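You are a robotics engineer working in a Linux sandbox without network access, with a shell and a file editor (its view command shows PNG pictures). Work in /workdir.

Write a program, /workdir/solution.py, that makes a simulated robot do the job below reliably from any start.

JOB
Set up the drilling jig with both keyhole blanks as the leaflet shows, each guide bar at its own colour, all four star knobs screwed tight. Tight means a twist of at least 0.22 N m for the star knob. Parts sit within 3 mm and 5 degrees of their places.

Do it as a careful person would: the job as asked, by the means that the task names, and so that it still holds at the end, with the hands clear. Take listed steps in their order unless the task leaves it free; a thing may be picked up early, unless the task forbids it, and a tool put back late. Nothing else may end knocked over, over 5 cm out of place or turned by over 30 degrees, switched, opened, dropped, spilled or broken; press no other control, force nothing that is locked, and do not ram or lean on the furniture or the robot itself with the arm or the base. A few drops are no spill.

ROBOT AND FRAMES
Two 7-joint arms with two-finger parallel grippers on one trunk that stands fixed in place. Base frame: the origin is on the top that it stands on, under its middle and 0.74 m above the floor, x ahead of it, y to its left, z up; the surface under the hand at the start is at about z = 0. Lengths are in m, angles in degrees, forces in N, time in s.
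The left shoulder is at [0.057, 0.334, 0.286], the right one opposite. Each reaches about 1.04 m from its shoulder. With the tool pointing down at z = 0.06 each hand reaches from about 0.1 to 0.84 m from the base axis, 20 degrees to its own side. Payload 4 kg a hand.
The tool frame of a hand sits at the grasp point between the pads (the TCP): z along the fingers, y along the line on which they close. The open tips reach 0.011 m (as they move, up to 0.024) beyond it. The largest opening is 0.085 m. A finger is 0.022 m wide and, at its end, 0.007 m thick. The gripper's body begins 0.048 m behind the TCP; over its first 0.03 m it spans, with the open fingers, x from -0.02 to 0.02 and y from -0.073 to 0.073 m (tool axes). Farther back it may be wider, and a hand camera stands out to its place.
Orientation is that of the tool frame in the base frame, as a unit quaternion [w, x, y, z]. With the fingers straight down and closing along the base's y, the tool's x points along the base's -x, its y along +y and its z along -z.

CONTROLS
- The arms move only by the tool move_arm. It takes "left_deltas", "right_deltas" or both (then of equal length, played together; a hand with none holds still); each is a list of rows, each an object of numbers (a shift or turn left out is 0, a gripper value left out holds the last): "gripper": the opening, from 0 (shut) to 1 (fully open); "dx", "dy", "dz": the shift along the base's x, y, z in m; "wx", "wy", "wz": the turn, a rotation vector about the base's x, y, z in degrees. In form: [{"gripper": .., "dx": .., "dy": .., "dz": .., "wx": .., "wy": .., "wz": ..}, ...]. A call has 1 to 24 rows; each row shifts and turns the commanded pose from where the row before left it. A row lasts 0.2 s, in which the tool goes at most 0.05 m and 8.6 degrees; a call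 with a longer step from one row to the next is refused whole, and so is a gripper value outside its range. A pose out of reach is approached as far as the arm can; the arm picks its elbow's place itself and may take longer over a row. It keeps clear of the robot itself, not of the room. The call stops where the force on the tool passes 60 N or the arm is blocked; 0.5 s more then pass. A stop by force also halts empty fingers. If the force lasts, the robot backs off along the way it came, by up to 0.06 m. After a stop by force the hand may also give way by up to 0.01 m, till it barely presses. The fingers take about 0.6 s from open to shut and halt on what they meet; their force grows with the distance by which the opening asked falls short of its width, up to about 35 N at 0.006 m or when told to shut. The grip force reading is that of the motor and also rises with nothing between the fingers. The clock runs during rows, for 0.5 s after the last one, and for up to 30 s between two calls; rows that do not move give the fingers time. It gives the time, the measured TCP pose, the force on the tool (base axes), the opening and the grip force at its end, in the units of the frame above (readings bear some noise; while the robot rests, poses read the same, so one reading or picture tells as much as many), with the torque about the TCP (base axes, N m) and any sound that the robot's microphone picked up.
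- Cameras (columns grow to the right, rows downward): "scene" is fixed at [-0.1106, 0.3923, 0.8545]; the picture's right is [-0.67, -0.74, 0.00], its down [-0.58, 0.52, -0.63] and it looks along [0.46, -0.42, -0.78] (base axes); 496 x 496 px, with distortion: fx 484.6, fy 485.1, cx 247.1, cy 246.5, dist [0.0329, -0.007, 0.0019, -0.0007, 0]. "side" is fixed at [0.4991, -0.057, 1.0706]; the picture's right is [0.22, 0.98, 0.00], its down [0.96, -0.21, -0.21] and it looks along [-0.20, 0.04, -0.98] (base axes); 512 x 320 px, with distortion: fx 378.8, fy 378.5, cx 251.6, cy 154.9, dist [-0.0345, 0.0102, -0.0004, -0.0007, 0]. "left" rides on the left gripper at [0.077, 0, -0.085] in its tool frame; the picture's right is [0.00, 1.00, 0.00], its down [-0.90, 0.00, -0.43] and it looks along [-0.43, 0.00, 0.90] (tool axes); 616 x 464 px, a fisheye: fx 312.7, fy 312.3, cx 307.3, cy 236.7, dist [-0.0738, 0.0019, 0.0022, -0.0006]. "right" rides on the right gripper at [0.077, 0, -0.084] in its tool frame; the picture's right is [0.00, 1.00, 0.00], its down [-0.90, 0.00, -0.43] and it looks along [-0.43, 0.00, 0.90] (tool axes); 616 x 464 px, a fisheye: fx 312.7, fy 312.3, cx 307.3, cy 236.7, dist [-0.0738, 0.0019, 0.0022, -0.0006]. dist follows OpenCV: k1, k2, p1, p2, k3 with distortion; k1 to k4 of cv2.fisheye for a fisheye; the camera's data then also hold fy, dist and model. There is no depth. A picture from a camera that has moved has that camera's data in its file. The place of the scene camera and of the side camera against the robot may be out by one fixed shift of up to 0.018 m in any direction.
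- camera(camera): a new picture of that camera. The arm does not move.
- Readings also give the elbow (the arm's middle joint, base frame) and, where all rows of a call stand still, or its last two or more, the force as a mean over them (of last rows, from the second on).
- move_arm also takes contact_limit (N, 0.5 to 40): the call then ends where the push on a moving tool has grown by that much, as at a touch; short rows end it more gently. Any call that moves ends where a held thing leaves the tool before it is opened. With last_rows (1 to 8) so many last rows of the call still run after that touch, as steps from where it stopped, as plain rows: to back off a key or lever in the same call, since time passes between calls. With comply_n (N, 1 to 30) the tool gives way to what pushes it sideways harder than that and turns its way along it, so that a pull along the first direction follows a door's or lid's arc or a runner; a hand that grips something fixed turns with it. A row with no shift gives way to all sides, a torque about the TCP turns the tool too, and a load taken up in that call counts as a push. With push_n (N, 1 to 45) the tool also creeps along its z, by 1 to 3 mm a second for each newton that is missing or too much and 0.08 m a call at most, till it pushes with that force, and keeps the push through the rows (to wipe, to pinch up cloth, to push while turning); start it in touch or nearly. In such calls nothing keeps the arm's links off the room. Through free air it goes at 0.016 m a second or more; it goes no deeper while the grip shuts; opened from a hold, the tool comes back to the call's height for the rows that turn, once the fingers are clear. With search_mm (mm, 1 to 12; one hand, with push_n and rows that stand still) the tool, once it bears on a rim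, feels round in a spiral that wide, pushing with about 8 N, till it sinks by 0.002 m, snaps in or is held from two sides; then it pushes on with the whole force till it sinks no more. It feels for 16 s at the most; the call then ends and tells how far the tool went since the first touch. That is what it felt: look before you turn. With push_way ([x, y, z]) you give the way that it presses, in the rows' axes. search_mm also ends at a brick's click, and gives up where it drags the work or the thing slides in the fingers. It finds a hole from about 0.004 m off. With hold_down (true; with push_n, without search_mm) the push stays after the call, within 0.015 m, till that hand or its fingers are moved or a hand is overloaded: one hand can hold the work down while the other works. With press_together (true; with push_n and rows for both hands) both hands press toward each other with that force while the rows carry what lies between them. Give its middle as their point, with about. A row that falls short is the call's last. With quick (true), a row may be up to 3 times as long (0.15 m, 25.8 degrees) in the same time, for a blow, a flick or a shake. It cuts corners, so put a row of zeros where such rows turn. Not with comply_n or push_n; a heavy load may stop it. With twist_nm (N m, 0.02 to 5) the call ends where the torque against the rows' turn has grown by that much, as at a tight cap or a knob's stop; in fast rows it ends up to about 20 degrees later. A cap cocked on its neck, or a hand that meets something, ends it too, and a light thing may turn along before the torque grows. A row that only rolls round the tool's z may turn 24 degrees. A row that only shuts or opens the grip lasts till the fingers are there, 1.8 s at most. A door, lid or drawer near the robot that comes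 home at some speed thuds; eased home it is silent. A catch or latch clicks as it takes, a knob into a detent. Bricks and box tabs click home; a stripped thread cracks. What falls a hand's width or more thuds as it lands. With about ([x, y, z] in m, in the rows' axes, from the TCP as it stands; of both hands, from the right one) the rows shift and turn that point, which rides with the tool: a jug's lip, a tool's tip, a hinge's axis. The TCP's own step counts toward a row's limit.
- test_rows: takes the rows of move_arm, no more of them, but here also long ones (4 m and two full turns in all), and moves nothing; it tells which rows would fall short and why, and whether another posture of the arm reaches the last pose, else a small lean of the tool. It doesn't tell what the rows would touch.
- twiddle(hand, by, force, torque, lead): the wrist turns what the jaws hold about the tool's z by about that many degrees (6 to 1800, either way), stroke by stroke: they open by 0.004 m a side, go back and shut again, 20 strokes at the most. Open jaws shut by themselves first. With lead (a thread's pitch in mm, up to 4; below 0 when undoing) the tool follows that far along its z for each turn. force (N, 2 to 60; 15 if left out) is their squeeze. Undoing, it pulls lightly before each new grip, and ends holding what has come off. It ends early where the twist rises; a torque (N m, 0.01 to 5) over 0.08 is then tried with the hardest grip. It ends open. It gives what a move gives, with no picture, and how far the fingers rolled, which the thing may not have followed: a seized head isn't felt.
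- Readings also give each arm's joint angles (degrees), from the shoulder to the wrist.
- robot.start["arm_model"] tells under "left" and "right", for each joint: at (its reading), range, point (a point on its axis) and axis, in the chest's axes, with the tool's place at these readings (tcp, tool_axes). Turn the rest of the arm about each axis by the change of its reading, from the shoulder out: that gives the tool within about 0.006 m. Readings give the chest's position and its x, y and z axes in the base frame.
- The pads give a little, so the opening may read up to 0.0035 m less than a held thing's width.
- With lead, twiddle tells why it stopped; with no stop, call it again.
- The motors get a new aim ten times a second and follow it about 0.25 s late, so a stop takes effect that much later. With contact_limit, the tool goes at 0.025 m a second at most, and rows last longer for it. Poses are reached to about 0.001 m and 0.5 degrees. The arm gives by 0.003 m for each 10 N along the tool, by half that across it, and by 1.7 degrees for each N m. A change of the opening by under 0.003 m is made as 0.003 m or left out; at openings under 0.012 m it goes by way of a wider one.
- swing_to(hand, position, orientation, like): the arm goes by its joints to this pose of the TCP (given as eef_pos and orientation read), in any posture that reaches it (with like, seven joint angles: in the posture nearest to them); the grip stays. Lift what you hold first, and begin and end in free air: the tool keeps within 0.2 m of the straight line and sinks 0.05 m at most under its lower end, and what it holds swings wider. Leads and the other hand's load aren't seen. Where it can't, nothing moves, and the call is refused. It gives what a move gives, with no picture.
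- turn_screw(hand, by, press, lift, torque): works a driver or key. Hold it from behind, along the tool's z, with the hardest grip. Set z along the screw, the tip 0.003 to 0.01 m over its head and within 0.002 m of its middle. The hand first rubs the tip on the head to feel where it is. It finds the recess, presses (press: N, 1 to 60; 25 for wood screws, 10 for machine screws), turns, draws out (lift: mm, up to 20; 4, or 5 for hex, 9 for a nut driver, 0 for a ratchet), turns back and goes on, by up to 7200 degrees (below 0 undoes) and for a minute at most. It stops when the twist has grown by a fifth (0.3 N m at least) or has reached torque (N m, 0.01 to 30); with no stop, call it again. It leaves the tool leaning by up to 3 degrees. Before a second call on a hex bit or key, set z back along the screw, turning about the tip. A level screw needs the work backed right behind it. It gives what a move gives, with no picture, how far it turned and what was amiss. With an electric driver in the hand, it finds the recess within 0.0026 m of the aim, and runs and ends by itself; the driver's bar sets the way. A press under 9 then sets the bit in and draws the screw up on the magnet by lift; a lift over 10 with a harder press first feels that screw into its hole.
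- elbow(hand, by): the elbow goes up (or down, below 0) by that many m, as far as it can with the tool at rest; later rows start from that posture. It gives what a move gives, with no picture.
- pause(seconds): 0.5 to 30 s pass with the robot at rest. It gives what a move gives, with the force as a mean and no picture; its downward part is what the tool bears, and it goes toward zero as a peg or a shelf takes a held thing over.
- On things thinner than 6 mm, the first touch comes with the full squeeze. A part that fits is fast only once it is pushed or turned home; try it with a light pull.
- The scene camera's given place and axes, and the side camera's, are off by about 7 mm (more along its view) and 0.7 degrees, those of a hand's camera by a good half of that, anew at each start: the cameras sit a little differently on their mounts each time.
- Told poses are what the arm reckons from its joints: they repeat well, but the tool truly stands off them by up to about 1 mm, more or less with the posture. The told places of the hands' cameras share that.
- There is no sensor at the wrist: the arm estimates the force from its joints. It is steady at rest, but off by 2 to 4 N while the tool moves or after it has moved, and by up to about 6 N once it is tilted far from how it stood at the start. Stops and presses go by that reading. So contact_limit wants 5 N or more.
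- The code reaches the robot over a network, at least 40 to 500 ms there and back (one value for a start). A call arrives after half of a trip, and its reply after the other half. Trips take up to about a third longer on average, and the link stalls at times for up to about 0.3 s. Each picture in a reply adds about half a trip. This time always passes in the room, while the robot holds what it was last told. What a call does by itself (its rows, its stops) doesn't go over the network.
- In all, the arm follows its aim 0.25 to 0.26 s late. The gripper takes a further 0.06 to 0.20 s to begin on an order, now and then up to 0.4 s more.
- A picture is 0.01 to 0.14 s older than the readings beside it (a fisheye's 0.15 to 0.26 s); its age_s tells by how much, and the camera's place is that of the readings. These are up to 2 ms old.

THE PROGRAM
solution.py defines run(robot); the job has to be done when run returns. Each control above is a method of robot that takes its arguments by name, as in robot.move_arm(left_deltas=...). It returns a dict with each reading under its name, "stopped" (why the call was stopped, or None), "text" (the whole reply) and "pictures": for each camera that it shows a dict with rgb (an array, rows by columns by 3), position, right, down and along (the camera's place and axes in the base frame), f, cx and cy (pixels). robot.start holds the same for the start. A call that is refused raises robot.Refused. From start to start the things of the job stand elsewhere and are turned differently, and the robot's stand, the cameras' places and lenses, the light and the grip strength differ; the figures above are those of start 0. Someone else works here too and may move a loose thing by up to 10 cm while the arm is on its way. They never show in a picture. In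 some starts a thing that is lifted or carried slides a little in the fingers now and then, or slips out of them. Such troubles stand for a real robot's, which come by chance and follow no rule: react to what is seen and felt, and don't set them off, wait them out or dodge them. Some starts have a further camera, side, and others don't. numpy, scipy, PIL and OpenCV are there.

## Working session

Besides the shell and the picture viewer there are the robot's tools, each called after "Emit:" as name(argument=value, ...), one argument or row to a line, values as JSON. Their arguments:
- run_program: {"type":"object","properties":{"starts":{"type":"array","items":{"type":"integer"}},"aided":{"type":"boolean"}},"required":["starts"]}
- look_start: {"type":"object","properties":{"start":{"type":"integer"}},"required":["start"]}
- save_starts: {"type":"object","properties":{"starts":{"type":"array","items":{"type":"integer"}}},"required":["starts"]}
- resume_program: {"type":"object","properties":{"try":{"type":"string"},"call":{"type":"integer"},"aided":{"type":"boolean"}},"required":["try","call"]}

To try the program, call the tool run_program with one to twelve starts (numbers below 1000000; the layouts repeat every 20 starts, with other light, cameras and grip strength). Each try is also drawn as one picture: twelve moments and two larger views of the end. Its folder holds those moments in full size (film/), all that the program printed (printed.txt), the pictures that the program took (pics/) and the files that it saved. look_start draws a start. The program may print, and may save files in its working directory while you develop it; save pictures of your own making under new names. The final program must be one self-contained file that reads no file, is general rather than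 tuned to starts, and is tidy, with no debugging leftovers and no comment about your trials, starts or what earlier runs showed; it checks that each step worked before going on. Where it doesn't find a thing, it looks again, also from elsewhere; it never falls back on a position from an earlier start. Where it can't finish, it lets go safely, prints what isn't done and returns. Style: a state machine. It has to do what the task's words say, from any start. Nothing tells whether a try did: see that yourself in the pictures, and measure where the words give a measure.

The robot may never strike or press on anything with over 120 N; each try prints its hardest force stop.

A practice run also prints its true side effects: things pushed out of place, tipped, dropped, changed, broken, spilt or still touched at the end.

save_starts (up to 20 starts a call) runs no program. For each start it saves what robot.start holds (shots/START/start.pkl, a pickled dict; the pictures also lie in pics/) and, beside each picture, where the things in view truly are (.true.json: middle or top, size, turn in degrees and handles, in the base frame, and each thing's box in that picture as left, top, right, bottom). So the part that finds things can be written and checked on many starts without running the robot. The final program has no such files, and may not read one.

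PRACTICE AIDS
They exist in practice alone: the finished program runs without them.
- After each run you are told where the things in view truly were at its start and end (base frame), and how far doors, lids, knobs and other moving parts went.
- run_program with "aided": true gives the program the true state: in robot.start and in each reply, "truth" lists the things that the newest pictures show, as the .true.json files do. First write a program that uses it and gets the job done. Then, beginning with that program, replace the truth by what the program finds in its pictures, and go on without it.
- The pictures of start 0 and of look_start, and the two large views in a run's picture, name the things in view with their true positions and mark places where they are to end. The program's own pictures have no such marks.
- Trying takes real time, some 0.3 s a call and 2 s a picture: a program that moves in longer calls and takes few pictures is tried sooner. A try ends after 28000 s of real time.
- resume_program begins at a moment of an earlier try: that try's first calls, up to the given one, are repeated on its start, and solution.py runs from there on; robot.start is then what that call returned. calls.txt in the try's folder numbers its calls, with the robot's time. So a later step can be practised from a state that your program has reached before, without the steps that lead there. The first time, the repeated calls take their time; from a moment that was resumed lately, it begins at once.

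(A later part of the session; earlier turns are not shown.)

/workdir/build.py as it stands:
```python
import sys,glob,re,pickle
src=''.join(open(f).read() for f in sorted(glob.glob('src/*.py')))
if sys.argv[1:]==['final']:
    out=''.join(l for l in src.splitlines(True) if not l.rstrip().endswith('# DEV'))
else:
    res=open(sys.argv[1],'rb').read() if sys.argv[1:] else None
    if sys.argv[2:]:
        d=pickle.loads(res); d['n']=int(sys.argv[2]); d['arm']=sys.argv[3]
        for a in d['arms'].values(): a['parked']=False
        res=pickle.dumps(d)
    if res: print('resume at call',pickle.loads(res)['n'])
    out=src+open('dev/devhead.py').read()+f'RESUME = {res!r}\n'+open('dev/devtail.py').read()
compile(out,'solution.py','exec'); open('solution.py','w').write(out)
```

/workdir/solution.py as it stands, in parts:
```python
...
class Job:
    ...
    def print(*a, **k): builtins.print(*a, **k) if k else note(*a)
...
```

```bash
cd /workdir; cat runs/042*/notes.txt | cut -c1-200; cat src/7*
```

```text
red guide bar
   check [1.0 0.0 0.3][-0.0 0.0 -0.1] 0.82 156
   felt 2.6
   rubbed [0.9 -1.0 -1.1] F [ 0.6 -4.2  8.7]
   worked [0.4 1.1 -1.4] F [ 2.1 -0.3  2.3]
   check [-0.1 0.5 -0.6][-0.0 -0.0 -0.7] 0.84 155
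   felt 0.1
  T {'name': 'keyhole blank', 'centre': [0.315, -0.11, 0.033], 'yaw': -90.0, 'tilt': 0, 'foot_top_z': [0.028, 0.038]}
  T {'name': 'blue guide bar', 'centre': [0.333, -0.345, 0.014], 'yaw': -91.0, 'tilt': 0, 'foot_top_z': [0.0, 0.029]}
  T {'name': 'keyhole blank', 'centre': [0.315, -0.11, 0.042], 'yaw': -90.0, 'tilt': 0, 'foot_top_z': [0.038, 0.047]}
  T {'name': 'red guide bar', 'centre': [0.361, -0.109, 0.043], 'yaw': -91.0, 'tilt': 0, 'foot_top_z': [0.028, 0.057]}


# ---------------------------------------------------------------- how parts are gripped

Grip = namedtuple("Grip", "tool width gap cost")            # tool: in the part's frame; gap: the room beside each pad
Plan = namedtuple("Plan", "cost arm grip source goal")      # source, goal: the part's pose when taken and when let go
Sighting = namedtuple("Sighting", "pose clutter neighbours")
HOVER = shift(z=0.05)
HALF_FINGER = 11 * MM
SMALL_GRIPS = {PIN: (8, 18), BUSH: (16, 10), KNOB: (30, 9.5)}       # width, and how far down the fingers go
HEADS = {PIN: 24, BUSH: 11.5, KNOB: 12}     # the length of the end by which each may be held
PIN_DIP = 1.7 * MM          # round a lying pin the fingers go this much deeper, right down on to what it lies on
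FIRST_TURN = 150 * DEG      # a knob is turned this far before the fingers first let go of it


def pinch(place, yaw, pitch, width, depth, slide=0.0):
    """The tool pose with the pads on both sides of `place` and their lowest corners `depth` below it."""
    T = tool_pose((0, 0, 0), yaw, pitch)
    side = 1 if pitch >= 0 else -1
    corner = T[:3, :3] @ [side * HALF_FINGER, 0, tip_reach(width)]
    lead = side * HALF_FINGER * max(0.0, 1 - abs(pitch) / (45 * DEG)) + slide
    T[:3, 3] = place - depth * UP - lead * np.array([np.cos(yaw), np.sin(yaw), 0]) - corner
    return T


def upright_grips(kind):
    """Grips from above."""
    pitches, slides, gap = (0, 10, -10, 20, -20, 30, -30), (0,), 3.5
    if kind is BLANK:       # one finger goes into the keyhole, the other on the sloping outer edge
        spots = [(-4.2, side * 27.5, side * 5 + flip, 0) for side in (1, -1) for flip in (0, 180)]
        width, depth, gap, pitches = 36.0, 5.5, 4.2, pitches[:3]
    elif kind in SMALL_GRIPS:
        spots, (width, depth) = [(0, 0, 0, 0)], SMALL_GRIPS[kind]
        slides = (0,) if kind is PIN else (0, 4, -4, 7, -7)
    else:
        spots = [(0, side * y, yaw, (y / 30) ** 2) for y in (0, 22, 28, 40, 55) for side in (1, -1) for yaw in (90, -90)]
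        width, depth = np.ptp(kind.outline[:, 0]), 8.0
    return [Grip(pinch(np.array([x * MM, y * MM, kind.height]), yaw * DEG, pitch * DEG, width * MM, depth * MM, slide * MM),
                 width * MM, gap * MM, cost + abs(pitch) / 7 + abs(slide) / 3)
            for (x, y, yaw, cost), pitch, slide in itertools.product(spots, pitches, slides)]


def toppled_grips(kind, T):
    """Grips on a small part that is tilted as at T; the leaning ones let the hand give it a quarter turn."""
    how, rest = attitude(T), resting(kind, min(TILTS[kind], key=lambda tilt: abs(np.cos(tilt * DEG) - T[2, 2])))
    width = np.ptp(apply(rest, RIMS[kind])[..., 1]) + 0.5 * MM
    axis = apply(rest, np.outer(kind.height - np.arange(0, HEADS[kind], 0.5) * MM, UP))
    place, grips, margin = axis.mean(axis=0), [], MM - PIN_DIP * (kind is PIN)
    for roll, yaw, pitch, slide in itertools.product((0, 11, -11) if kind is BUSH and how == LYING else (0,), (0, 180),
                                                     (0, 16, -16, 23, -23, 30, -30, 35, -45, -55), range(-10, 11, 2)):
        depth = min(place[2] - 1.4 * MM, 9 * MM) - (width / 2 + 11 * MM) * abs(roll) * DEG
        T = shift(*place) @ turn(x=roll * DEG) @ pinch(np.zeros(3), yaw * DEG, pitch * DEG, width, depth, slide * MM)
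        across, _, along = apply(inverse(T), axis).T
        covered = 0.5 * MM * (np.minimum(tip_reach(width) - along, HALF_FINGER - np.abs(across)) > margin).sum()
        if covered >= 4.5 * MM:
            cost = abs(roll) / 4 + abs(pitch) / 20 + abs(slide) / 10 + penalty(covered, 0.012, 0)
            grips.append(Grip(inverse(rest) @ T, width, 4 * MM, cost))
    if how == LYING and kind is not KNOB:       # by both ends, where there is no room beside it
        middle = middle_of(kind, rest)
        for yaw, pitch in itertools.product((90, -90), (0, 15, -15, 30, -30)):
            T = pinch(middle, yaw * DEG, pitch * DEG, kind.height, middle[2] - 1.4 * MM, HALF_FINGER * np.sign(pitch) * -0.5)
            grips.append(Grip(inverse(rest) @ T, kind.height, 4 * MM, 3 + abs(pitch) / 10))
    return grips


def twins(kind, T, period):
    """The poses in which the part looks as it does at T, when it may be turned by `period` about its axis."""
    ends = [T, T @ shift(z=kind.height) @ turn(x=np.pi)] if kind is PIN else [T]
    return [end @ turn(z=yaw) for end in ends for yaw in np.arange(0, 2 * np.pi - 1e-6, period or 15 * DEG)]


def holds_on(kind, T):
    """The ways to take the part at T, as (its pose, a grip)."""
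    how = attitude(T)
    if kind not in RIMS:
        return [(T, grip) for grip in upright_grips(kind)]
    sources = [twin for twin in twins(kind, T, 2 * np.pi if how == LYING else kind.period) if abs((twin - T)[2, 2]) < 0.5]
    return list(itertools.product(sources, upright_grips(kind) if how == UPRIGHT else toppled_grips(kind, T)))


def stance_cost(cell, arm, T, opening, boxes, clutter):
    """How cramped the hand is when it grips or lets go at T."""
    def terms():
        yield IMPOSSIBLE * (T[2, 2] > -0.25)
        fingers, body = apply(T, finger_points(round(opening, 4), 3 * MM)), apply(T, BODY_POINTS)
        yield penalty(fingers[:, 2].min(), 2 * MM, MM) + penalty(body[:, 2].min(), 15 * MM, 8 * MM)
        yield cell.reach_cost(arm, T)
        if clutter:
            yield sum(penalty(gap, 7 * MM, 0.5 * MM) for gap in clutter.distances(fingers))
            yield penalty(min(clutter.distances(body)), 15 * MM, 4 * MM)
        yield sum(penalty(gap, 7 * MM, 0.5 * MM) for gap in distances(fingers, boxes, 0.01))
        yield cell.body_cost(T, boxes) + penalty(body[:, 2].min() - LOW_THINGS * (clutter is None), 15 * MM, 4 * MM)
        yield cell.body_cost(HOVER @ T, boxes) + IMPOSSIBLE * (cell.reach_cost(arm, HOVER @ T) >= IMPOSSIBLE)

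    for cost in itertools.accumulate(terms()):
        if cost >= IMPOSSIBLE:
            break
    return cost


def best_plan(cell, sighting, holds, goals, clutter=None, screwing=False, short=0.0):
    """The cheapest arm, hold and goal, or None.

    `clutter` is what stands round the goals; the hand needs room only down to `short` above them.
    """
    boxes, known = cell.obstacles(), {}
    best = Plan(IMPOSSIBLE, None, None, None, None)

    def setting_cost(arm, grip, goal, roll):
        T = shift(z=short) @ goal @ grip.tool
        key = (arm.name, *np.round(T[:3].ravel(), 3))
        if key not in known:
            cost = stance_cost(cell, arm, T, grip.width + 5 * MM, boxes, clutter)
            known[key] = cost, arm.posture(T).joints[6] if cost < IMPOSSIBLE else 0.0
        cost, new_roll = known[key]
        return cost + 0.15 * abs(new_roll - roll) + screwing * 2 * abs(new_roll + arm.sense * FIRST_TURN / 2)

    picks = [(grip.cost + cell.change_cost(arm, source @ grip.tool), arm, source, grip)
             for arm in cell.arms if arm.calibrated for source, grip in holds]
    for cost, arm, source, grip in sorted(picks, key=lambda pick: pick[0]):
        if cost >= best.cost:
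            break
        T = source @ grip.tool
        cost += stance_cost(cell, arm, T, grip.width + 2 * grip.gap, boxes + sighting.neighbours, sighting.clutter)
        cost += 4 * sum(np.allclose(T, failed, atol=0.1) and apart(T, failed) < 5 * MM for failed in cell.failed_grips)
        if cost < best.cost:
            roll = arm.posture(T).joints[6]
            for goal in goals:
                total = cost + setting_cost(arm, grip, goal, roll)
                if total < best.cost:
                    best = Plan(total, arm, grip, source, goal)
    return best if best.arm else None


def seating_plan(cell, kind, sighting, seat):
    """A plan that takes the part straight to its seat, or None."""
    holds = holds_on(kind, sighting.pose)
    if kind is KNOB:        # it must be turned about the tool's own axis
        holds = [(source, grip) for source, grip in holds if attitude(source) == UPRIGHT and grip.cost == 0]
        return best_plan(cell, sighting, holds, twins(kind, seat, 0), screwing=True)
    short = 4 * MM if attitude(sighting.pose) == LYING else 0.0     # the fingertips push it the rest of the way
    return best_plan(cell, sighting, holds, twins(kind, seat, kind.period), short=short)


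def touching_plan(cell, place):
    """The best arm, and its tool's pose, for putting the shut fingertips on a place given in the plate's frame."""
    boxes, options = cell.obstacles(), []
    for arm, yaw, pitch in itertools.product(cell.arms, np.arange(0, 360, 30) * DEG, np.array([0, 8, -8, 18, -18]) * DEG):
        T = tool_pose((0, 0, 0), heading(arm.aim) + yaw, pitch)
        T[:3, 3] = apply(arm.plate, place) - T[:3, :3] @ [np.sign(pitch) * HALF_FINGER, 0, tip_reach(0.0)]
        options.append((abs(pitch) / (4 * DEG) + cell.change_cost(arm, T) + (yaw > 0), arm, T))
    best = IMPOSSIBLE, None, None
    for cost, arm, T in sorted(options, key=lambda option: option[0]):
        if cost < best[0]:
            best = min(best, (cost + stance_cost(cell, arm, T, 0.0, boxes, None), arm, T), key=lambda option: option[0])
    if best[1] is None:
        raise Setback("no hand can feel for the part")
    return best[1:]


def can_take(cell, kind, sighting):
    """A plan that does no more than take the part where it is, or None."""
    return best_plan(cell, sighting, holds_on(kind, sighting.pose), twins(kind, sighting.pose, kind.period), sighting.clutter)


def way_out(cell, kind, sighting):
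    """A clear way along which to drag a long part that is hemmed in to where it can be taken, or None."""
    T, boxes = sighting.pose, cell.obstacles() + sighting.neighbours
    foot = apply(T, kind.edges.points * [1, 1, 0.3])

    def rooms(way):
        return np.array([clearance(foot + way, boxes)] + sighting.clutter.distances(foot + way))

    needed, options = np.minimum(rooms(0) - 1.5 * MM, 4 * MM), []
    for across, along in itertools.product((0, 15, -15, 30, -30), (0, 50, -50, 100, -100)):
        way = T[:3, :3] @ [across * MM, along * MM, 0] * [1, 1, 0]
        if way.any() and all((rooms(share * way) >= needed).all() for share in np.linspace(0.1, 1, 10)):
            if plan := can_take(cell, kind, sighting._replace(pose=shift(*way) @ T)):
                options.append((plan.cost + 60 * np.linalg.norm(way), way))
    return min(options, key=lambda option: option[0])[1] if options else None


def free_spots(cell, kind, seat, floor):
    """Places on the bare table with room for the part and the hand, the handiest first; each as the poses that fit there."""
    area, footprint = WORK_AREA.at(cell.plate), kind.edges.points * [1, 1, 0]
    ranked, spots = [], []
    for place in floor.grid.points(0.0)[::10, ::10].reshape(-1, 1, 3):
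        if floor.distances(place)[0] > 0.03 and area.distance(place)[0] < -0.05:
            poses = [planar(*place[0, :2], yaw) for yaw in np.arange(0, 360, 30) * DEG]
            rooms = [floor.distances(apply(T, footprint))[0] for T in poses]
            hand = tool_pose(place[0] + 0.04 * UP, 0)
            slack = min(arm.posture(hand).slack for arm in cell.arms)
            ranked.append((-30 * min(max(rooms), 0.08) - 10 * min(slack, 0.05) + 5 * apart(hand, seat),
                           [T for T, room in zip(poses, rooms) if room > (0.03 if kind in RIMS else 0.02)]))
    for _, poses in sorted(ranked, key=lambda spot: spot[0]):
        if poses and len(spots) < 5 and all(apart(poses[0], other[0]) > 0.05 for other in spots):
            spots.append(poses)
    return spots


def relay_plan(cell, kind, sighting, seat, floor):
    """A plan that sets the part down on free table, more nearly upright if need be, from where it can go on."""
    def poses_at(spot, how):
        return [T @ resting(kind, 90 * how) for T in spot] if kind in RIMS else spot

    def goes_on(spot, T):
        there = Sighting(T, floor, [])
        return seating_plan(cell, kind, there, seat) or (
            attitude(T) != UPRIGHT and best_plan(cell, there, holds_on(kind, T), poses_at(spot, attitude(T) - 1), floor))

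    now, spots = attitude(sighting.pose), free_spots(cell, kind, seat, floor)
    short = 7 * MM if kind is BUSH and now == UPSIDE_DOWN else 0.0      # on its side, the fingertips reach below it
    for how, spot in itertools.product(range(max(now - 1, UPRIGHT), now + 1), spots):
        goals = poses_at(spot, how)
        while plan := best_plan(cell, sighting, holds_on(kind, sighting.pose), goals, floor, short=short):
            if goes_on(spot, plan.goal):
                return plan
            goals = [T for T in goals if np.linalg.norm(rotation_between(T, plan.goal)) > 40 * DEG]
    return None
```

```bash
cd /workdir; python3 build.py final; wc solution.py; awk 'length>130' solution.py | wc -l; grep -nE "DEV|note\(|mm\(|show\(|open\(|pickle|start [0-9]|TODO" solution.py; python3 - <<'EOF'
import ast,re,collections
s=open('solution.py').read(); t=ast.parse(s)
names=set()
for n in ast.walk(t):
    if isinstance(n,(ast.FunctionDef,ast.ClassDef)): names.add(n.name)
    elif isinstance(n,ast.Name) and isinstance(n.ctx,ast.Store): names.add(n.id)
    elif isinstance(n,ast.Attribute) and isinstance(n.ctx,ast.Store): names.add(n.attr)
    elif isinstance(n,ast.alias): names.add(n.asname or n.name)
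loads=collections.Counter()
for n in ast.walk(t):
    if isinstance(n,ast.Name) and isinstance(n.ctx,ast.Load): loads[n.id]+=1
    elif isinstance(n,ast.Attribute) and isinstance(n.ctx,ast.Load): loads[n.attr]+=1
print([n for n in names if not loads[n] and not loads[n.upper()]])
EOF
sed -n 1,158p solution.py
```

```text
  2105  13420 104867 solution.py
0
['__init__', '_']
"""Set up the drilling jig as its leaflet shows.

A state machine takes the leaflet's steps in order: locating pins, backing
strips, keyhole blanks, guide bars, drill bushes, star knobs.  Every part is
found with a hand camera, measured again just before it is gripped, lined up
with the jig in a picture that shows both, seated by feel and then checked.

Lengths are in m and angles in radians; shapes are written in mm.  A pose is a
4 x 4 matrix.  A part's own frame lies in the middle of its underside, z up.
"""
import itertools
from collections import namedtuple
from dataclasses import dataclass
from enum import Enum, auto
from functools import lru_cache, partial

import cv2
import numpy as np
from scipy import ndimage, optimize, stats
from scipy.spatial.transform import Rotation

MM = 1e-3
DEG = np.pi / 180
UP = np.array([0.0, 0.0, 1.0])


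# ---------------------------------------------------------------- geometry

def pose(position=(0, 0, 0), rotation=np.eye(3)):
    T = np.eye(4)
    T[:3, :3], T[:3, 3] = rotation, position
    return T


def shift(x=0.0, y=0.0, z=0.0):
    return pose((x, y, z))


def turn(x=0.0, y=0.0, z=0.0):
    return pose(rotation=cv2.Rodrigues(np.array([x, y, z], float))[0])


def planar(x, y, yaw=0.0, z=0.0):
    return shift(x, y, z) @ turn(z=yaw)


def inverse(T):
    return pose(-T[:3, :3].T @ T[:3, 3], T[:3, :3].T)


def apply(T, points):
    return np.asarray(points) @ T[:3, :3].T + T[:3, 3]


def nudged(T, step):
    """The pose after a small shift and turn in its own frame."""
    return T @ shift(*step[:3]) @ turn(*step[3:])


def rotation_between(A, B):
    """The rotation vector, in base axes, that takes pose A to pose B."""
    return Rotation.from_matrix(B[:3, :3] @ A[:3, :3].T).as_rotvec()


def heading(T):
    """The turn of a pose about the vertical, read from its y axis."""
    return np.arctan2(-T[0, 1], T[1, 1])


def wrap(angle, period=2 * np.pi):
    return (angle + period / 2) % period - period / 2


def apart(A, B):
    """The level distance between two poses."""
    return np.hypot(*(A[:2, 3] - B[:2, 3]))


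def unit(v):
    return v / (np.linalg.norm(v, axis=-1, keepdims=True) + 1e-12)


class Box:
    """A box, or with `disc` an upright cylinder, for clearance and sight tests."""

    def __init__(self, T, half, disc=False):
        self.T, self.half, self.disc = T, np.asarray(half, float), disc

    @classmethod
    def span(cls, x, y, z, disc=False):
        low, high = np.sort(np.array([x, y, z], float) * MM).T
        return cls(pose((low + high) / 2), (high - low) / 2, disc)

    def at(self, T):
        return Box(T @ self.T, self.half, self.disc)

    def grown(self, by):
        return Box(self.T, self.half + by, self.disc)

    def local(self, points):
        return (points - self.T[:3, 3]) @ self.T[:3, :3]

    def distance(self, points):
        q = np.abs(self.local(points))
        if self.disc:
            q = np.stack([np.hypot(q[:, 0], q[:, 1]), q[:, 2]], axis=1) - self.half[1:]
        else:
            q = q - self.half
        return np.linalg.norm(np.maximum(q, 0), axis=1) + np.minimum(q.max(axis=1), 0)

    def hides(self, eye, points, margin=1 * MM):
        """Which of the points this box covers as seen from `eye`."""
        start = self.local(eye)
        way = self.local(points) - start + 1e-12
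        a, b = (-self.half - margin - start) / way, (self.half + margin - start) / way
        enter, leave = np.minimum(a, b).max(axis=-1), np.maximum(a, b).min(axis=-1)
        return (enter < leave) & (enter < 1) & (leave > 0)

    def rims(self):
        """Points round both ends of a cylinder."""
        angle = np.arange(48) * np.pi / 12
        return apply(self.T, np.c_[np.cos(angle), np.sin(angle), np.repeat([-1, 1], 24)] * self.half)

    def skin(self, pitch):
        """Points all over the surface, about `pitch` apart."""
        x, y, z = (np.linspace(-1, 1, int(np.ceil(2 * h / pitch)) + 1) for h in self.half)
        grid = np.array(list(itertools.product(x, y, z)))
        grid = grid[np.abs(grid).max(axis=1) == 1]
        if self.disc:
            grid[:, :2] = unit(grid[:, :2]) * np.abs(grid[:, :2]).max(axis=1, keepdims=True)
        return apply(self.T, grid * self.half)


def cylinder(radius, z, x=0.0, y=0.0):
    return Box.span((x - radius, x + radius), (y - radius, y + radius), z, disc=True)


def rod(a, b, radius):
    along = unit(b - a)
    across = unit(np.cross(along, UP + 1e-3))
    axes = np.c_[across, np.cross(along, across), along]
    return Box(pose((a + b) / 2, axes), (radius, radius, np.linalg.norm(b - a) / 2 + radius), disc=True)


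def placed(boxes, T):
    return [box.at(T) for box in boxes]


def distances(points, boxes, most):
    """The least distance from the points to each box that may lie within `most` of them."""
    middle = (points.min(axis=0) + points.max(axis=0))[None] / 2
    radius = np.linalg.norm(points - middle, axis=1).max()
    return [box.distance(points).min() for box in boxes if box.distance(middle)[0] < radius + most]


def clearance(points, boxes, most=0.03):
    return min([most] + distances(points, boxes, most))
```

Emit:
run_program(
  starts=[160,162,163,166,167,168,169,170,171,174,175,177],
)

```text
start 160: the program ran to its end; ended at 1924 s after 693 calls; force stops 0; side effects: none; picture: runs/043_start160/film.png
truly, at the start (base frame, m): locating pin middle [0.462, 0.111, 0.028], turned -90.0 degrees; locating pin middle [0.462, 0.075, 0.028], turned -90.0 degrees; locating pin middle [0.462, 0.039, 0.028], turned -90.0 degrees; locating pin middle [0.498, 0.111, 0.028], turned -90.0 degrees; locating pin middle [0.498, 0.075, 0.028], turned -90.0 degrees; locating pin middle [0.498, 0.039, 0.028], turned -90.0 degrees; backing strip middle [0.209, -0.243, 0.005], turned 91.0 degrees; keyhole blank middle [0.3, 0.183, 0.023], turned -90.0 degrees; blue guide bar middle [0.342, -0.25, 0.014], turned -90.0 degrees; drill bush middle [0.414, 0.299, 0.011], turned -158.0 degrees; drill bush middle [0.437, -0.312, 0.011], turned 65.0 degrees; backing strip middle [0.27, -0.265, 0.005], turned -89.0 degrees; keyhole blank middle [0.3, 0.307, 0.023], turned 90.0 degrees; red guide bar middle [0.39, -0.255, 0.014], turned -90.0 degrees; drill bush middle [0.304, -0.213, 0.011], turned -100.0 degrees; drill bush middle [0.561, -0.274, 0.011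], turned 125.0 degrees
truly, at the end (base frame, m): locating pin middle [0.244, -0.054, 0.028], turned -90.0 degrees; locating pin middle [0.386, -0.01, 0.028], turned -91.0 degrees; locating pin middle [0.386, 0.047, 0.028], turned -119.0 degrees; locating pin middle [0.386, -0.067, 0.028], turned -75.0 degrees; locating pin middle [0.242, -0.01, 0.028], turned -76.0 degrees; backing strip middle [0.361, -0.01, 0.023], turned 90.0 degrees; keyhole blank middle [0.316, -0.01, 0.033], turned -91.0 degrees; blue guide bar middle [0.268, -0.01, 0.042], turned -90.0 degrees; drill bush middle [0.362, -0.054, 0.058], turned 151.0 degrees; drill bush middle [0.267, 0.027, 0.058], turned 127.0 degrees; backing strip middle [0.267, -0.01, 0.023], turned -90.0 degrees; keyhole blank middle [0.316, -0.01, 0.042], turned -90.0 degrees; red guide bar middle [0.362, -0.009, 0.042], turned -90.0 degrees; drill bush middle [0.362, 0.036, 0.058], turned -84.0 degrees; drill bush middle [0.268, -0.047, 0.058], turned 178.0 degrees; star knob middle [0.267, -0.092, 0.071], turned -83.0 degrees
START_THREAD: the thread hasn't caught

start 162: the program ran to its end; ended at 2172 s after 836 calls; force stops 0; side effects: none; picture: runs/043_start162/film.png
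truly, at the start (base frame, m): locating pin middle [0.462, 0.211, 0.028], turned -90.0 degrees; locating pin middle [0.462, 0.175, 0.028], turned -90.0 degrees; locating pin middle [0.462, 0.139, 0.028], turned -90.0 degrees; locating pin middle [0.498, 0.211, 0.028], turned -90.0 degrees; locating pin middle [0.498, 0.175, 0.028], turned -90.0 degrees; locating pin middle [0.498, 0.139, 0.028], turned -90.0 degrees; backing strip middle [0.242, -0.192, 0.005], turned 78.0 degrees; keyhole blank middle [0.3, 0.283, 0.023], turned -90.0 degrees; blue guide bar middle [0.326, -0.197, 0.014], turned -78.0 degrees; drill bush middle [0.261, -0.055, 0.011], turned -104.0 degrees; drill bush middle [0.371, -0.036, 0.011], turned -130.0 degrees; backing strip middle [0.075, -0.17, 0.005], turned 132.0 degrees; keyhole blank middle [0.3, 0.407, 0.023], turned 90.0 degrees; red guide bar middle [0.399, -0.158, 0.014], turned -84.0 degrees; drill bush middle [0.171, -0.04, 0.011], turned 67.0 degrees; drill bush middle [0.435, 0.333, 0.011], turned -113.0 degrees
truly, at the end (base frame, m): locating pin middle [0.244, 0.045, 0.028], turned -119.0 degrees; locating pin middle [0.243, 0.136, 0.028], turned -117.0 degrees; locating pin middle [0.386, 0.147, 0.028], turned -30.0 degrees; locating pin middle [0.387, 0.089, 0.028], turned -103.0 degrees; locating pin middle [0.386, 0.033, 0.028], turned -119.0 degrees; locating pin middle [0.242, 0.09, 0.028], turned -119.0 degrees; backing strip middle [0.361, 0.091, 0.023], turned 90.0 degrees; keyhole blank middle [0.316, 0.09, 0.033], turned -90.0 degrees; blue guide bar middle [0.266, 0.091, 0.042], turned -90.0 degrees; drill bush middle [0.362, 0.134, 0.058], turned -75.0 degrees; drill bush middle [0.266, 0.128, 0.058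], turned -123.0 degrees; backing strip middle [0.267, 0.09, 0.023], turned 90.0 degrees; keyhole blank middle [0.316, 0.09, 0.042], turned -90.0 degrees; red guide bar middle [0.361, 0.089, 0.042], turned -90.0 degrees; drill bush middle [0.361, 0.044, 0.058], turned 99.0 degrees; drill bush middle [0.266, 0.053, 0.058], turned -161.0 degrees
MISSING: the keyhole blank isn't in its place
PICK: the fingers didn't close on the star knob

start 163: the program ran to its end; ended at 2177 s after 796 calls; force stops 0; side effects: none; picture: runs/043_start163/film.png
truly, at the start (base frame, m): locating pin middle [0.462, 0.211, 0.028], turned -90.0 degrees; locating pin middle [0.462, 0.175, 0.028], turned -90.0 degrees; locating pin middle [0.462, 0.139, 0.028], turned -90.0 degrees; locating pin middle [0.498, 0.211, 0.028], turned -90.0 degrees; locating pin middle [0.498, 0.175, 0.028], turned -90.0 degrees; locating pin middle [0.498, 0.139, 0.028], turned -90.0 degrees; backing strip middle [0.149, -0.174, 0.005], turned -101.0 degrees; keyhole blank middle [0.3, 0.283, 0.023], turned -90.0 degrees; blue guide bar middle [0.337, -0.148, 0.014], turned -92.0 degrees; drill bush middle [0.439, 0.111, 0.008], turned 91.0 degrees; drill bush middle [0.504, -0.151, 0.011], turned 16.0 degrees; backing strip middle [0.23, -0.176, 0.005], turned -96.0 degrees; keyhole blank middle [0.3, 0.407, 0.023], turned 90.0 degrees; red guide bar middle [0.397, -0.163, 0.014], turned -92.0 degrees; drill bush middle [0.44, -0.055, 0.011], turned -69.0 degrees; drill bush middle [0.439, -0.135, 0.011], turned 101.0 degrees
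truly, at the end (base frame, m): locating pin middle [0.242, 0.09, 0.028], turned -120.0 degrees; locating pin middle [0.244, 0.134, 0.028], turned -120.0 degrees; locating pin middle [0.386, 0.032, 0.028], turned -104.0 degrees; locating pin middle [0.386, 0.147, 0.028], turned -29.0 degrees; locating pin middle [0.387, 0.09, 0.028], turned -101.0 degrees; locating pin middle [0.244, 0.045, 0.028], turned -120.0 degrees; backing strip middle [0.268, 0.09, 0.023], turned -90.0 degrees; keyhole blank middle [0.316, 0.089, 0.033], turned -91.0 degrees; blue guide bar middle [0.268, 0.09, 0.042], turned -90.0 degrees; drill bush middle [0.362, 0.135, 0.058], turned -105.0 degrees; drill bush middle [0.268, 0.053, 0.058], turned 52.0 degrees; backing strip middle [0.362, 0.089, 0.023], turned -90.0 degrees; keyhole blank middle [0.318, 0.089, 0.042], turned -90.0 degrees; red guide bar middle [0.361, 0.09, 0.042], turned -90.0 degrees; drill bush middle [0.268, 0.128, 0.058], turned -172.0 degrees; drill bush middle [0.362, 0.045, 0.058], turned 100.0 degrees
PICK: the fingers didn't close on the drill bush

start 166: the program ran to its end; ended at 2359 s after 775 calls; force stops 0; side effects: none; picture: runs/043_start166/film.png
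truly, at the start (base frame, m): locating pin middle [0.405, 0.105, 0.028], turned -135.0 degrees; locating pin middle [0.38, 0.08, 0.028], turned -135.0 degrees; locating pin middle [0.354, 0.054, 0.028], turned -135.0 degrees; locating pin middle [0.431, 0.08, 0.028], turned -135.0 degrees; locating pin middle [0.405, 0.054, 0.028], turned -135.0 degrees; locating pin middle [0.38, 0.029, 0.028], turned -135.0 degrees; backing strip middle [-0.052, 0.198, 0.005], turned -164.0 degrees; keyhole blank middle [0.342, 0.271, 0.023], turned -135.0 degrees; blue guide bar middle [0.052, -0.094, 0.014], turned -137.0 degrees; drill bush middle [0.387, 0.161, 0.011], turned -12.0 degrees; drill bush middle [0.181, -0.165, 0.011], turned 158.0 degrees; backing strip middle [-0.014, 0.098, 0.005], turned -137.0 degrees; keyhole blank middle [0.429, 0.358, 0.023], turned 45.0 degrees; red guide bar middle [0.11, -0.115, 0.014], turned -142.0 degrees; drill bush middle [0.496, 0.119, 0.011], turned -71.0 degrees; drill bush middle [0.351, 0.018, 0.011], turned 152.0 degrees
truly, at the end (base frame, m): locating pin middle [0.134, 0.143, 0.028], turned -135.0 degrees; locating pin middle [0.266, 0.073, 0.028], turned -150.0 degrees; locating pin middle [0.306, 0.114, 0.028], turned -135.0 degrees; locating pin middle [0.226, 0.033, 0.028], turned -165.0 degrees; locating pin middle [0.198, 0.206, 0.028], turned -107.0 degrees; locating pin middle [0.164, 0.176, 0.028], turned -106.0 degrees; backing strip middle [0.248, 0.091, 0.023], turned 45.0 degrees; keyhole blank middle [0.215, 0.126, 0.033], turned -135.0 degrees; blue guide bar middle [0.182, 0.159, 0.042], turned -135.0 degrees; drill bush middle [0.281, 0.122, 0.058], turned 6.0 degrees; drill bush middle [0.156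, 0.133, 0.058], turned -147.0 degrees; backing strip middle [0.182, 0.159, 0.023], turned -135.0 degrees; keyhole blank middle [0.216, 0.125, 0.042], turned -135.0 degrees; red guide bar middle [0.248, 0.091, 0.042], turned -135.0 degrees; drill bush middle [0.208, 0.185, 0.058], turned -42.0 degrees; drill bush middle [0.216, 0.059, 0.058], turned 169.0 degrees

start 167: the program ran to its end; ended at 2766 s after 965 calls; force stops 0; side effects: none; picture: runs/043_start167/film.png
truly, at the start (base frame, m): locating pin middle [0.462, 0.011, 0.028], turned -90.0 degrees; locating pin middle [0.462, -0.025, 0.028], turned -90.0 degrees; locating pin middle [0.462, -0.061, 0.028], turned -90.0 degrees; locating pin middle [0.498, 0.011, 0.028], turned -90.0 degrees; locating pin middle [0.498, -0.025, 0.028], turned -90.0 degrees; locating pin middle [0.498, -0.061, 0.028], turned -90.0 degrees; backing strip middle [0.071, -0.231, 0.005], turned -179.0 degrees; keyhole blank middle [0.3, 0.083, 0.023], turned -90.0 degrees; blue guide bar middle [0.333, -0.345, 0.014], turned -91.0 degrees; drill bush middle [0.409, 0.054, 0.011], turned -124.0 degrees; drill bush middle [0.379, -0.462, 0.011], turned -28.0 degrees; backing strip middle [0.238, -0.384, 0.005], turned -72.0 degrees; keyhole blank middle [0.3, 0.207, 0.023], turned 90.0 degrees; red guide bar middle [0.391, -0.331, 0.014], turned -90.0 degrees; drill bush middle [0.514, -0.252, 0.008], turned -1.0 degrees; drill bush middle [0.177, -0.089, 0.011], turned 72.0 degrees
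truly, at the end (base frame, m): locating pin middle [0.241, -0.11, 0.028], turned -75.0 degrees; locating pin middle [0.244, -0.155, 0.028], turned -78.0 degrees; locating pin middle [0.386, -0.053, 0.028], turned -99.0 degrees; locating pin middle [0.387, -0.11, 0.028], turned -90.0 degrees; locating pin middle [0.386, -0.167, 0.028], turned -76.0 degrees; locating pin middle [0.244, -0.065, 0.028], turned -59.0 degrees; backing strip middle [0.267, -0.11, 0.023], turned 90.0 degrees; keyhole blank middle [0.317, -0.11, 0.033], turned -90.0 degrees; blue guide bar middle [0.267, -0.11, 0.042], turned -90.0 degrees; drill bush middle [0.267, -0.073, 0.058], turned -146.0 degrees; drill bush middle [0.267, -0.147, 0.058], turned 31.0 degrees; backing strip middle [0.361, -0.109, 0.023], turned -90.0 degrees; keyhole blank middle [0.315, -0.111, 0.042], turned -90.0 degrees; red guide bar middle [0.362, -0.111, 0.042], turned -90.0 degrees; drill bush middle [0.362, -0.156, 0.058], turned 135.0 degrees; drill bush middle [0.362, -0.066, 0.058], turned 92.0 degrees
LINE_UP: stopped on the way: stopped (right hand): the held thing left the tool; the commanded pose is now the measured one
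LINE_UP: stopped on the way: stopped in row 3 (right hand): the held thing left the tool; the commanded pose is now the measured one
PICK: stopped on the way: stopped in row 5 (right hand): the held thing left the tool; the commanded pose is now the measured one
LINE_UP: stopped on the way: stopped in row 3 (right hand): the held thing left the tool; the commanded pose is now the measured one
PICK: the drill bush has left the fingers

start 168: the program ran to its end; ended at 1894 s after 944 calls; force stops 0; side effects: none; picture: runs/043_start168/film.png
truly, at the start (base frame, m): locating pin middle [0.462, 0.511, 0.028], turned -90.0 degrees; locating pin middle [0.462, 0.475, 0.028], turned -90.0 degrees; locating pin middle [0.462, 0.439, 0.028], turned -90.0 degrees; locating pin middle [0.498, 0.511, 0.028], turned -90.0 degrees; locating pin middle [0.498, 0.475, 0.028], turned -90.0 degrees; locating pin middle [0.498, 0.439, 0.028], turned -90.0 degrees; backing strip middle [0.086, 0.162, 0.005], turned 66.0 degrees; keyhole blank middle [0.3, 0.583, 0.023], turned -90.0 degrees; blue guide bar middle [0.337, 0.135, 0.014], turned -93.0 degrees; drill bush middle [0.159, 0.32, 0.011], turned 3.0 degrees; drill bush middle [0.179, 0.275, 0.011], turned 31.0 degrees; backing strip middle [0.272, 0.162, 0.005], turned -87.0 degrees; keyhole blank middle [0.3, 0.707, 0.023], turned 90.0 degrees; red guide bar middle [0.386, 0.163, 0.014], turned -93.0 degrees; drill bush middle [0.572, 0.061, 0.011], turned 174.0 degrees; drill bush middle [0.423, 0.372, 0.011], turned -22.0 degrees
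truly, at the end (base frame, m): locating pin middle [0.244, 0.345, 0.028], turned -105.0 degrees; locating pin middle [0.386, 0.333, 0.028], turned -105.0 degrees; locating pin middle [0.386, 0.447, 0.028], turned -75.0 degrees; locating pin middle [0.386, 0.39, 0.028], turned -105.0 degrees; locating pin middle [0.244, 0.435, 0.028], turned 60.0 degrees; locating pin middle [0.242, 0.39, 0.028], turned -105.0 degrees; backing strip middle [0.267, 0.39, 0.023], turned 90.0 degrees; keyhole blank middle [0.315, 0.39, 0.033], turned -90.0 degrees; blue guide bar middle [0.266, 0.39, 0.043], turned -90.0 degrees; drill bush middle [0.293, 0.336, 0.026], turned -87.0 degrees; drill bush middle [0.361, 0.436, 0.058], turned 14.0 degrees; backing strip middle [0.362, 0.389, 0.023], turned -90.0 degrees; keyhole blank middle [0.316, 0.39, 0.042], turned -90.0 degrees; red guide bar middle [0.361, 0.39, 0.043], turned -90.0 degrees; drill bush middle [0.267, 0.352, 0.058], turned -158.0 degrees; drill bush middle [0.267, 0.427, 0.059], turned -165.0 degrees
MISSING: the drill bush isn't in its place
STUDY: that is no drill bush, or it has been moved
no drill bush is known of; looking over the table again
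STUDY: that is no drill bush, or it has been moved
no drill bush is known of; looking over the table again
STUDY: that is no drill bush, or it has been moved
no drill bush is known of; looking over the table again
STUDY: that is no drill bush, or it has been moved
no drill bush is known of; looking over the table again
Not done: drill bush, star knob, star knob, star knob, star knob

start 169: the program ran to its end; ended at 2105 s after 744 calls; force stops 0; side effects: none; picture: runs/043_start169/film.png
truly, at the start (base frame, m): locating pin middle [0.462, 0.111, 0.028], turned -90.0 degrees; locating pin middle [0.462, 0.075, 0.028], turned -90.0 degrees; locating pin middle [0.462, 0.039, 0.028], turned -90.0 degrees; locating pin middle [0.498, 0.111, 0.028], turned -90.0 degrees; locating pin middle [0.498, 0.075, 0.028], turned -90.0 degrees; locating pin middle [0.498, 0.039, 0.028], turned -90.0 degrees; backing strip middle [0.112, -0.199, 0.005], turned -167.0 degrees; keyhole blank middle [0.3, 0.183, 0.023], turned -90.0 degrees; blue guide bar middle [0.334, -0.338, 0.014], turned 93.0 degrees; drill bush middle [0.181, 0.014, 0.011], turned -47.0 degrees; drill bush middle [0.427, -0.382, 0.011], turned 135.0 degrees; backing strip middle [0.26, -0.268, 0.005], turned -100.0 degrees; keyhole blank middle [0.3, 0.307, 0.023], turned 90.0 degrees; red guide bar middle [0.385, -0.274, 0.014], turned -90.0 degrees; drill bush middle [0.432, -0.068, 0.011], turned -91.0 degrees; drill bush middle [0.2, -0.03, 0.011], turned 50.0 degrees
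truly, at the end (base frame, m): locating pin middle [0.242, -0.01, 0.028], turned -75.0 degrees; locating pin middle [0.386, -0.067, 0.028], turned -75.0 degrees; locating pin middle [0.386, -0.01, 0.028], turned -91.0 degrees; locating pin middle [0.386, 0.048, 0.028], turned -120.0 degrees; locating pin middle [0.244, 0.035, 0.028], turned -75.0 degrees; locating pin middle [0.244, -0.055, 0.028], turned -90.0 degrees; backing strip middle [0.362, -0.01, 0.023], turned -90.0 degrees; keyhole blank middle [0.316, -0.009, 0.033], turned -90.0 degrees; blue guide bar middle [0.267, -0.009, 0.042], turned 90.0 degrees; drill bush middle [0.362, 0.036, 0.058], turned -74.0 degrees; drill bush middle [0.267, 0.028, 0.058], turned -165.0 degrees; backing strip middle [0.267, -0.011, 0.023], turned -90.0 degrees; keyhole blank middle [0.316, -0.008, 0.042], turned -90.0 degrees; red guide bar middle [0.361, -0.01, 0.042], turned -90.0 degrees; drill bush middle [0.268, -0.046, 0.058], turned -69.0 degrees; drill bush middle [0.361, -0.054, 0.058], turned 38.0 degrees
LINE_UP: the backing strip isn't held as it should be
PASS_OVER: no hand can take the drill bush from where it is

start 170: the program ran to its end; ended at 2017 s after 707 calls; force stops 0; side effects: none; picture: runs/043_start170/film.png
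truly, at the start (base frame, m): locating pin middle [0.462, 0.211, 0.028], turned -90.0 degrees; locating pin middle [0.462, 0.175, 0.028], turned -90.0 degrees; locating pin middle [0.462, 0.139, 0.028], turned -90.0 degrees; locating pin middle [0.498, 0.211, 0.028], turned -90.0 degrees; locating pin middle [0.498, 0.175, 0.028], turned -90.0 degrees; locating pin middle [0.498, 0.139, 0.028], turned -90.0 degrees; backing strip middle [0.066, -0.148, 0.005], turned -128.0 degrees; keyhole blank middle [0.3, 0.283, 0.023], turned -90.0 degrees; blue guide bar middle [0.342, -0.15, 0.014], turned -90.0 degrees; drill bush middle [0.409, -0.321, 0.011], turned 175.0 degrees; drill bush middle [0.189, 0.16, 0.011], turned -145.0 degrees; backing strip middle [0.243, -0.173, 0.005], turned -65.0 degrees; keyhole blank middle [0.3, 0.407, 0.023], turned 90.0 degrees; red guide bar middle [0.398, -0.186, 0.014], turned -80.0 degrees; drill bush middle [0.333, -0.028, 0.011], turned -146.0 degrees; drill bush middle [0.427, 0.194, 0.011], turned 173.0 degrees
truly, at the end (base frame, m): locating pin middle [0.244, 0.046, 0.028], turned -134.0 degrees; locating pin middle [0.386, 0.033, 0.028], turned -105.0 degrees; locating pin middle [0.385, 0.148, 0.028], turned -30.0 degrees; locating pin middle [0.386, 0.09, 0.028], turned -104.0 degrees; locating pin middle [0.244, 0.135, 0.028], turned -120.0 degrees; locating pin middle [0.242, 0.09, 0.028], turned -118.0 degrees; backing strip middle [0.267, 0.09, 0.023], turned -90.0 degrees; keyhole blank middle [0.315, 0.09, 0.033], turned -90.0 degrees; blue guide bar middle [0.267, 0.091, 0.042], turned -90.0 degrees; drill bush middle [0.267, 0.053, 0.058], turned -133.0 degrees; drill bush middle [0.361, 0.135, 0.058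], turned -152.0 degrees; backing strip middle [0.361, 0.091, 0.023], turned -90.0 degrees; keyhole blank middle [0.316, 0.091, 0.042], turned -90.0 degrees; red guide bar middle [0.361, 0.09, 0.042], turned -90.0 degrees; drill bush middle [0.267, 0.128, 0.058], turned -124.0 degrees; drill bush middle [0.362, 0.045, 0.058], turned 166.0 degrees

start 171: the program ran to its end; ended at 2362 s after 854 calls; force stops 0; side effects: none; picture: runs/043_start171/film.png
truly, at the start (base frame, m): locating pin middle [0.462, 0.111, 0.028], turned -90.0 degrees; locating pin middle [0.462, 0.075, 0.028], turned -90.0 degrees; locating pin middle [0.462, 0.039, 0.028], turned -90.0 degrees; locating pin middle [0.498, 0.111, 0.028], turned -90.0 degrees; locating pin middle [0.498, 0.075, 0.028], turned -90.0 degrees; locating pin middle [0.498, 0.039, 0.028], turned -90.0 degrees; backing strip middle [0.175, -0.31, 0.005], turned -86.0 degrees; keyhole blank middle [0.3, 0.183, 0.023], turned -90.0 degrees; blue guide bar middle [0.34, -0.29, 0.014], turned -82.0 degrees; drill bush middle [0.42, 0.236, 0.011], turned 105.0 degrees; drill bush middle [0.425, -0.034, 0.011], turned 14.0 degrees; backing strip middle [0.275, -0.283, 0.005], turned -86.0 degrees; keyhole blank middle [0.3, 0.307, 0.023], turned 90.0 degrees; red guide bar middle [0.407, -0.253, 0.014], turned -89.0 degrees; drill bush middle [0.167, -0.178, 0.011], turned 111.0 degrees; drill bush middle [0.558, -0.227, 0.011], turned 152.0 degrees
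truly, at the end (base frame, m): locating pin middle [0.242, -0.01, 0.028], turned -75.0 degrees; locating pin middle [0.387, -0.01, 0.028], turned -91.0 degrees; locating pin middle [0.386, 0.047, 0.028], turned -120.0 degrees; locating pin middle [0.386, -0.068, 0.028], turned -78.0 degrees; locating pin middle [0.244, 0.034, 0.028], turned -75.0 degrees; locating pin middle [0.244, -0.055, 0.028], turned -108.0 degrees; backing strip middle [0.267, -0.01, 0.023], turned -90.0 degrees; keyhole blank middle [0.316, -0.01, 0.033], turned -91.0 degrees; blue guide bar middle [0.268, -0.01, 0.042], turned -90.0 degrees; drill bush middle [0.268, 0.027, 0.058], turned 60.0 degrees; drill bush middle [0.362, 0.035, 0.058], turned 16.0 degrees; backing strip middle [0.362, -0.01, 0.023], turned -90.0 degrees; keyhole blank middle [0.317, -0.011, 0.042], turned -91.0 degrees; red guide bar middle [0.361, -0.01, 0.042], turned -90.0 degrees; drill bush middle [0.362, -0.056, 0.058], turned 133.0 degrees; drill bush middle [0.268, -0.046, 0.058], turned -163.0 degrees
LINE_UP: stopped on the way: stopped in row 3 (right hand): the held thing left the tool; the commanded pose is now the measured one
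START_THREAD: the thread hasn't caught

start 174: the program ran to its end; ended at 2107 s after 760 calls; force stops 0; side effects: none; picture: runs/043_start174/film.png
truly, at the start (base frame, m): locating pin middle [0.462, 0.211, 0.028], turned -90.0 degrees; locating pin middle [0.462, 0.175, 0.028], turned -90.0 degrees; locating pin middle [0.462, 0.139, 0.028], turned -90.0 degrees; locating pin middle [0.498, 0.211, 0.028], turned -90.0 degrees; locating pin middle [0.498, 0.175, 0.028], turned -90.0 degrees; locating pin middle [0.498, 0.139, 0.028], turned -90.0 degrees; backing strip middle [0.141, -0.192, 0.005], turned 34.0 degrees; keyhole blank middle [0.3, 0.283, 0.023], turned -90.0 degrees; blue guide bar middle [0.342, -0.15, 0.014], turned -90.0 degrees; drill bush middle [0.137, 0.056, 0.011], turned -47.0 degrees; drill bush middle [0.342, -0.029, 0.011], turned -146.0 degrees; backing strip middle [0.269, -0.172, 0.005], turned -93.0 degrees; keyhole blank middle [0.3, 0.407, 0.023], turned 90.0 degrees; red guide bar middle [0.399, -0.157, 0.014], turned -83.0 degrees; drill bush middle [0.424, 0.268, 0.011], turned 17.0 degrees; drill bush middle [0.276, 0.23, 0.008], turned 3.0 degrees
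truly, at the end (base frame, m): locating pin middle [0.242, 0.09, 0.028], turned -120.0 degrees; locating pin middle [0.386, 0.033, 0.028], turned -105.0 degrees; locating pin middle [0.386, 0.09, 0.028], turned -105.0 degrees; locating pin middle [0.385, 0.148, 0.028], turned -30.0 degrees; locating pin middle [0.244, 0.135, 0.028], turned -120.0 degrees; locating pin middle [0.244, 0.045, 0.028], turned -105.0 degrees; backing strip middle [0.267, 0.09, 0.023], turned 90.0 degrees; keyhole blank middle [0.316, 0.091, 0.033], turned -90.0 degrees; blue guide bar middle [0.268, 0.09, 0.042], turned -90.0 degrees; drill bush middle [0.268, 0.128, 0.058], turned -52.0 degrees; drill bush middle [0.361, 0.045, 0.058], turned -142.0 degrees; backing strip middle [0.361, 0.09, 0.023], turned -90.0 degrees; keyhole blank middle [0.316, 0.09, 0.042], turned -90.0 degrees; red guide bar middle [0.361, 0.091, 0.042], turned -90.0 degrees; drill bush middle [0.268, 0.054, 0.058], turned 22.0 degrees; drill bush middle [0.362, 0.137, 0.058], turned -14.0 degrees
PICK: the blue guide bar isn't where it was

start 175: the program ran to its end; ended at 2052 s after 704 calls; force stops 0; side effects: none; picture: runs/043_start175/film.png
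truly, at the start (base frame, m): locating pin middle [0.462, 0.111, 0.028], turned -90.0 degrees; locating pin middle [0.462, 0.075, 0.028], turned -90.0 degrees; locating pin middle [0.462, 0.039, 0.028], turned -90.0 degrees; locating pin middle [0.498, 0.111, 0.028], turned -90.0 degrees; locating pin middle [0.498, 0.075, 0.028], turned -90.0 degrees; locating pin middle [0.498, 0.039, 0.028], turned -90.0 degrees; backing strip middle [0.179, -0.268, 0.005], turned 82.0 degrees; keyhole blank middle [0.3, 0.183, 0.023], turned -90.0 degrees; blue guide bar middle [0.337, -0.268, 0.014], turned -96.0 degrees; drill bush middle [0.165, 0.086, 0.011], turned -65.0 degrees; drill bush middle [0.416, -0.176, 0.011], turned -55.0 degrees; backing strip middle [0.272, -0.239, 0.005], turned -97.0 degrees; keyhole blank middle [0.3, 0.307, 0.023], turned 90.0 degrees; red guide bar middle [0.394, -0.308, 0.014], turned 91.0 degrees; drill bush middle [0.493, -0.002, 0.011], turned 111.0 degrees; drill bush middle [0.465, -0.349, 0.011], turned 176.0 degrees
truly, at the end (base frame, m): locating pin middle [0.242, -0.01, 0.028], turned -74.0 degrees; locating pin middle [0.244, -0.055, 0.028], turned -119.0 degrees; locating pin middle [0.386, 0.047, 0.028], turned -120.0 degrees; locating pin middle [0.386, -0.01, 0.028], turned -90.0 degrees; locating pin middle [0.386, -0.068, 0.028], turned -75.0 degrees; locating pin middle [0.244, 0.035, 0.028], turned -60.0 degrees; backing strip middle [0.267, -0.01, 0.023], turned 90.0 degrees; keyhole blank middle [0.315, -0.01, 0.033], turned -91.0 degrees; blue guide bar middle [0.267, -0.01, 0.042], turned -90.0 degrees; drill bush middle [0.267, 0.028, 0.058], turned -80.0 degrees; drill bush middle [0.361, -0.056, 0.058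], turned -51.0 degrees; backing strip middle [0.362, -0.01, 0.023], turned -90.0 degrees; keyhole blank middle [0.317, -0.01, 0.042], turned -90.0 degrees; red guide bar middle [0.361, -0.01, 0.042], turned 90.0 degrees; drill bush middle [0.362, 0.035, 0.058], turned 103.0 degrees; drill bush middle [0.267, -0.047, 0.058], turned -121.0 degrees

start 177: the program ran to its end; ended at 2319 s after 698 calls; force stops 0; side effects: none; picture: runs/043_start177/film.png
truly, at the start (base frame, m): locating pin middle [0.462, 0.111, 0.028], turned -90.0 degrees; locating pin middle [0.462, 0.075, 0.028], turned -90.0 degrees; locating pin middle [0.462, 0.039, 0.028], turned -90.0 degrees; locating pin middle [0.498, 0.111, 0.028], turned -90.0 degrees; locating pin middle [0.498, 0.075, 0.028], turned -90.0 degrees; locating pin middle [0.498, 0.039, 0.028], turned -90.0 degrees; backing strip middle [0.22, -0.25, 0.005], turned -90.0 degrees; keyhole blank middle [0.3, 0.183, 0.023], turned -90.0 degrees; blue guide bar middle [0.315, -0.279, 0.014], turned -107.0 degrees; drill bush middle [0.368, 0.11, 0.011], turned -97.0 degrees; drill bush middle [0.497, -0.273, 0.011], turned -103.0 degrees; backing strip middle [0.067, -0.167, 0.005], turned 52.0 degrees; keyhole blank middle [0.3, 0.307, 0.023], turned 90.0 degrees; red guide bar middle [0.418, -0.29, 0.014], turned -68.0 degrees; drill bush middle [0.178, -0.156, 0.011], turned 169.0 degrees; drill bush middle [0.465, -0.016, 0.011], turned -28.0 degrees
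truly, at the end (base frame, m): locating pin middle [0.244, -0.055, 0.028], turned -119.0 degrees; locating pin middle [0.386, -0.068, 0.028], turned -77.0 degrees; locating pin middle [0.386, 0.047, 0.028], turned -120.0 degrees; locating pin middle [0.387, -0.01, 0.028], turned -91.0 degrees; backing strip middle [0.362, -0.011, 0.023], turned -90.0 degrees; keyhole blank middle [0.316, -0.012, 0.033], turned -90.0 degrees; blue guide bar middle [0.267, -0.01, 0.042], turned -90.0 degrees; drill bush middle [0.362, -0.056, 0.058], turned -115.0 degrees; drill bush middle [0.267, -0.047, 0.058], turned -54.0 degrees; backing strip middle [0.268, -0.009, 0.023], turned 90.0 degrees; keyhole blank middle [0.317, -0.011, 0.042], turned -90.0 degrees; red guide bar middle [0.362, -0.011, 0.042], turned -90.0 degrees; drill bush middle [0.362, 0.034, 0.058], turned -155.0 degrees; drill bush middle [0.268, 0.027, 0.058], turned -49.0 degrees; star knob middle [0.361, 0.072, 0.071], turned 175.0 degrees; star knob middle [0.267, -0.092, 0.071], turned 98.0 degrees
```

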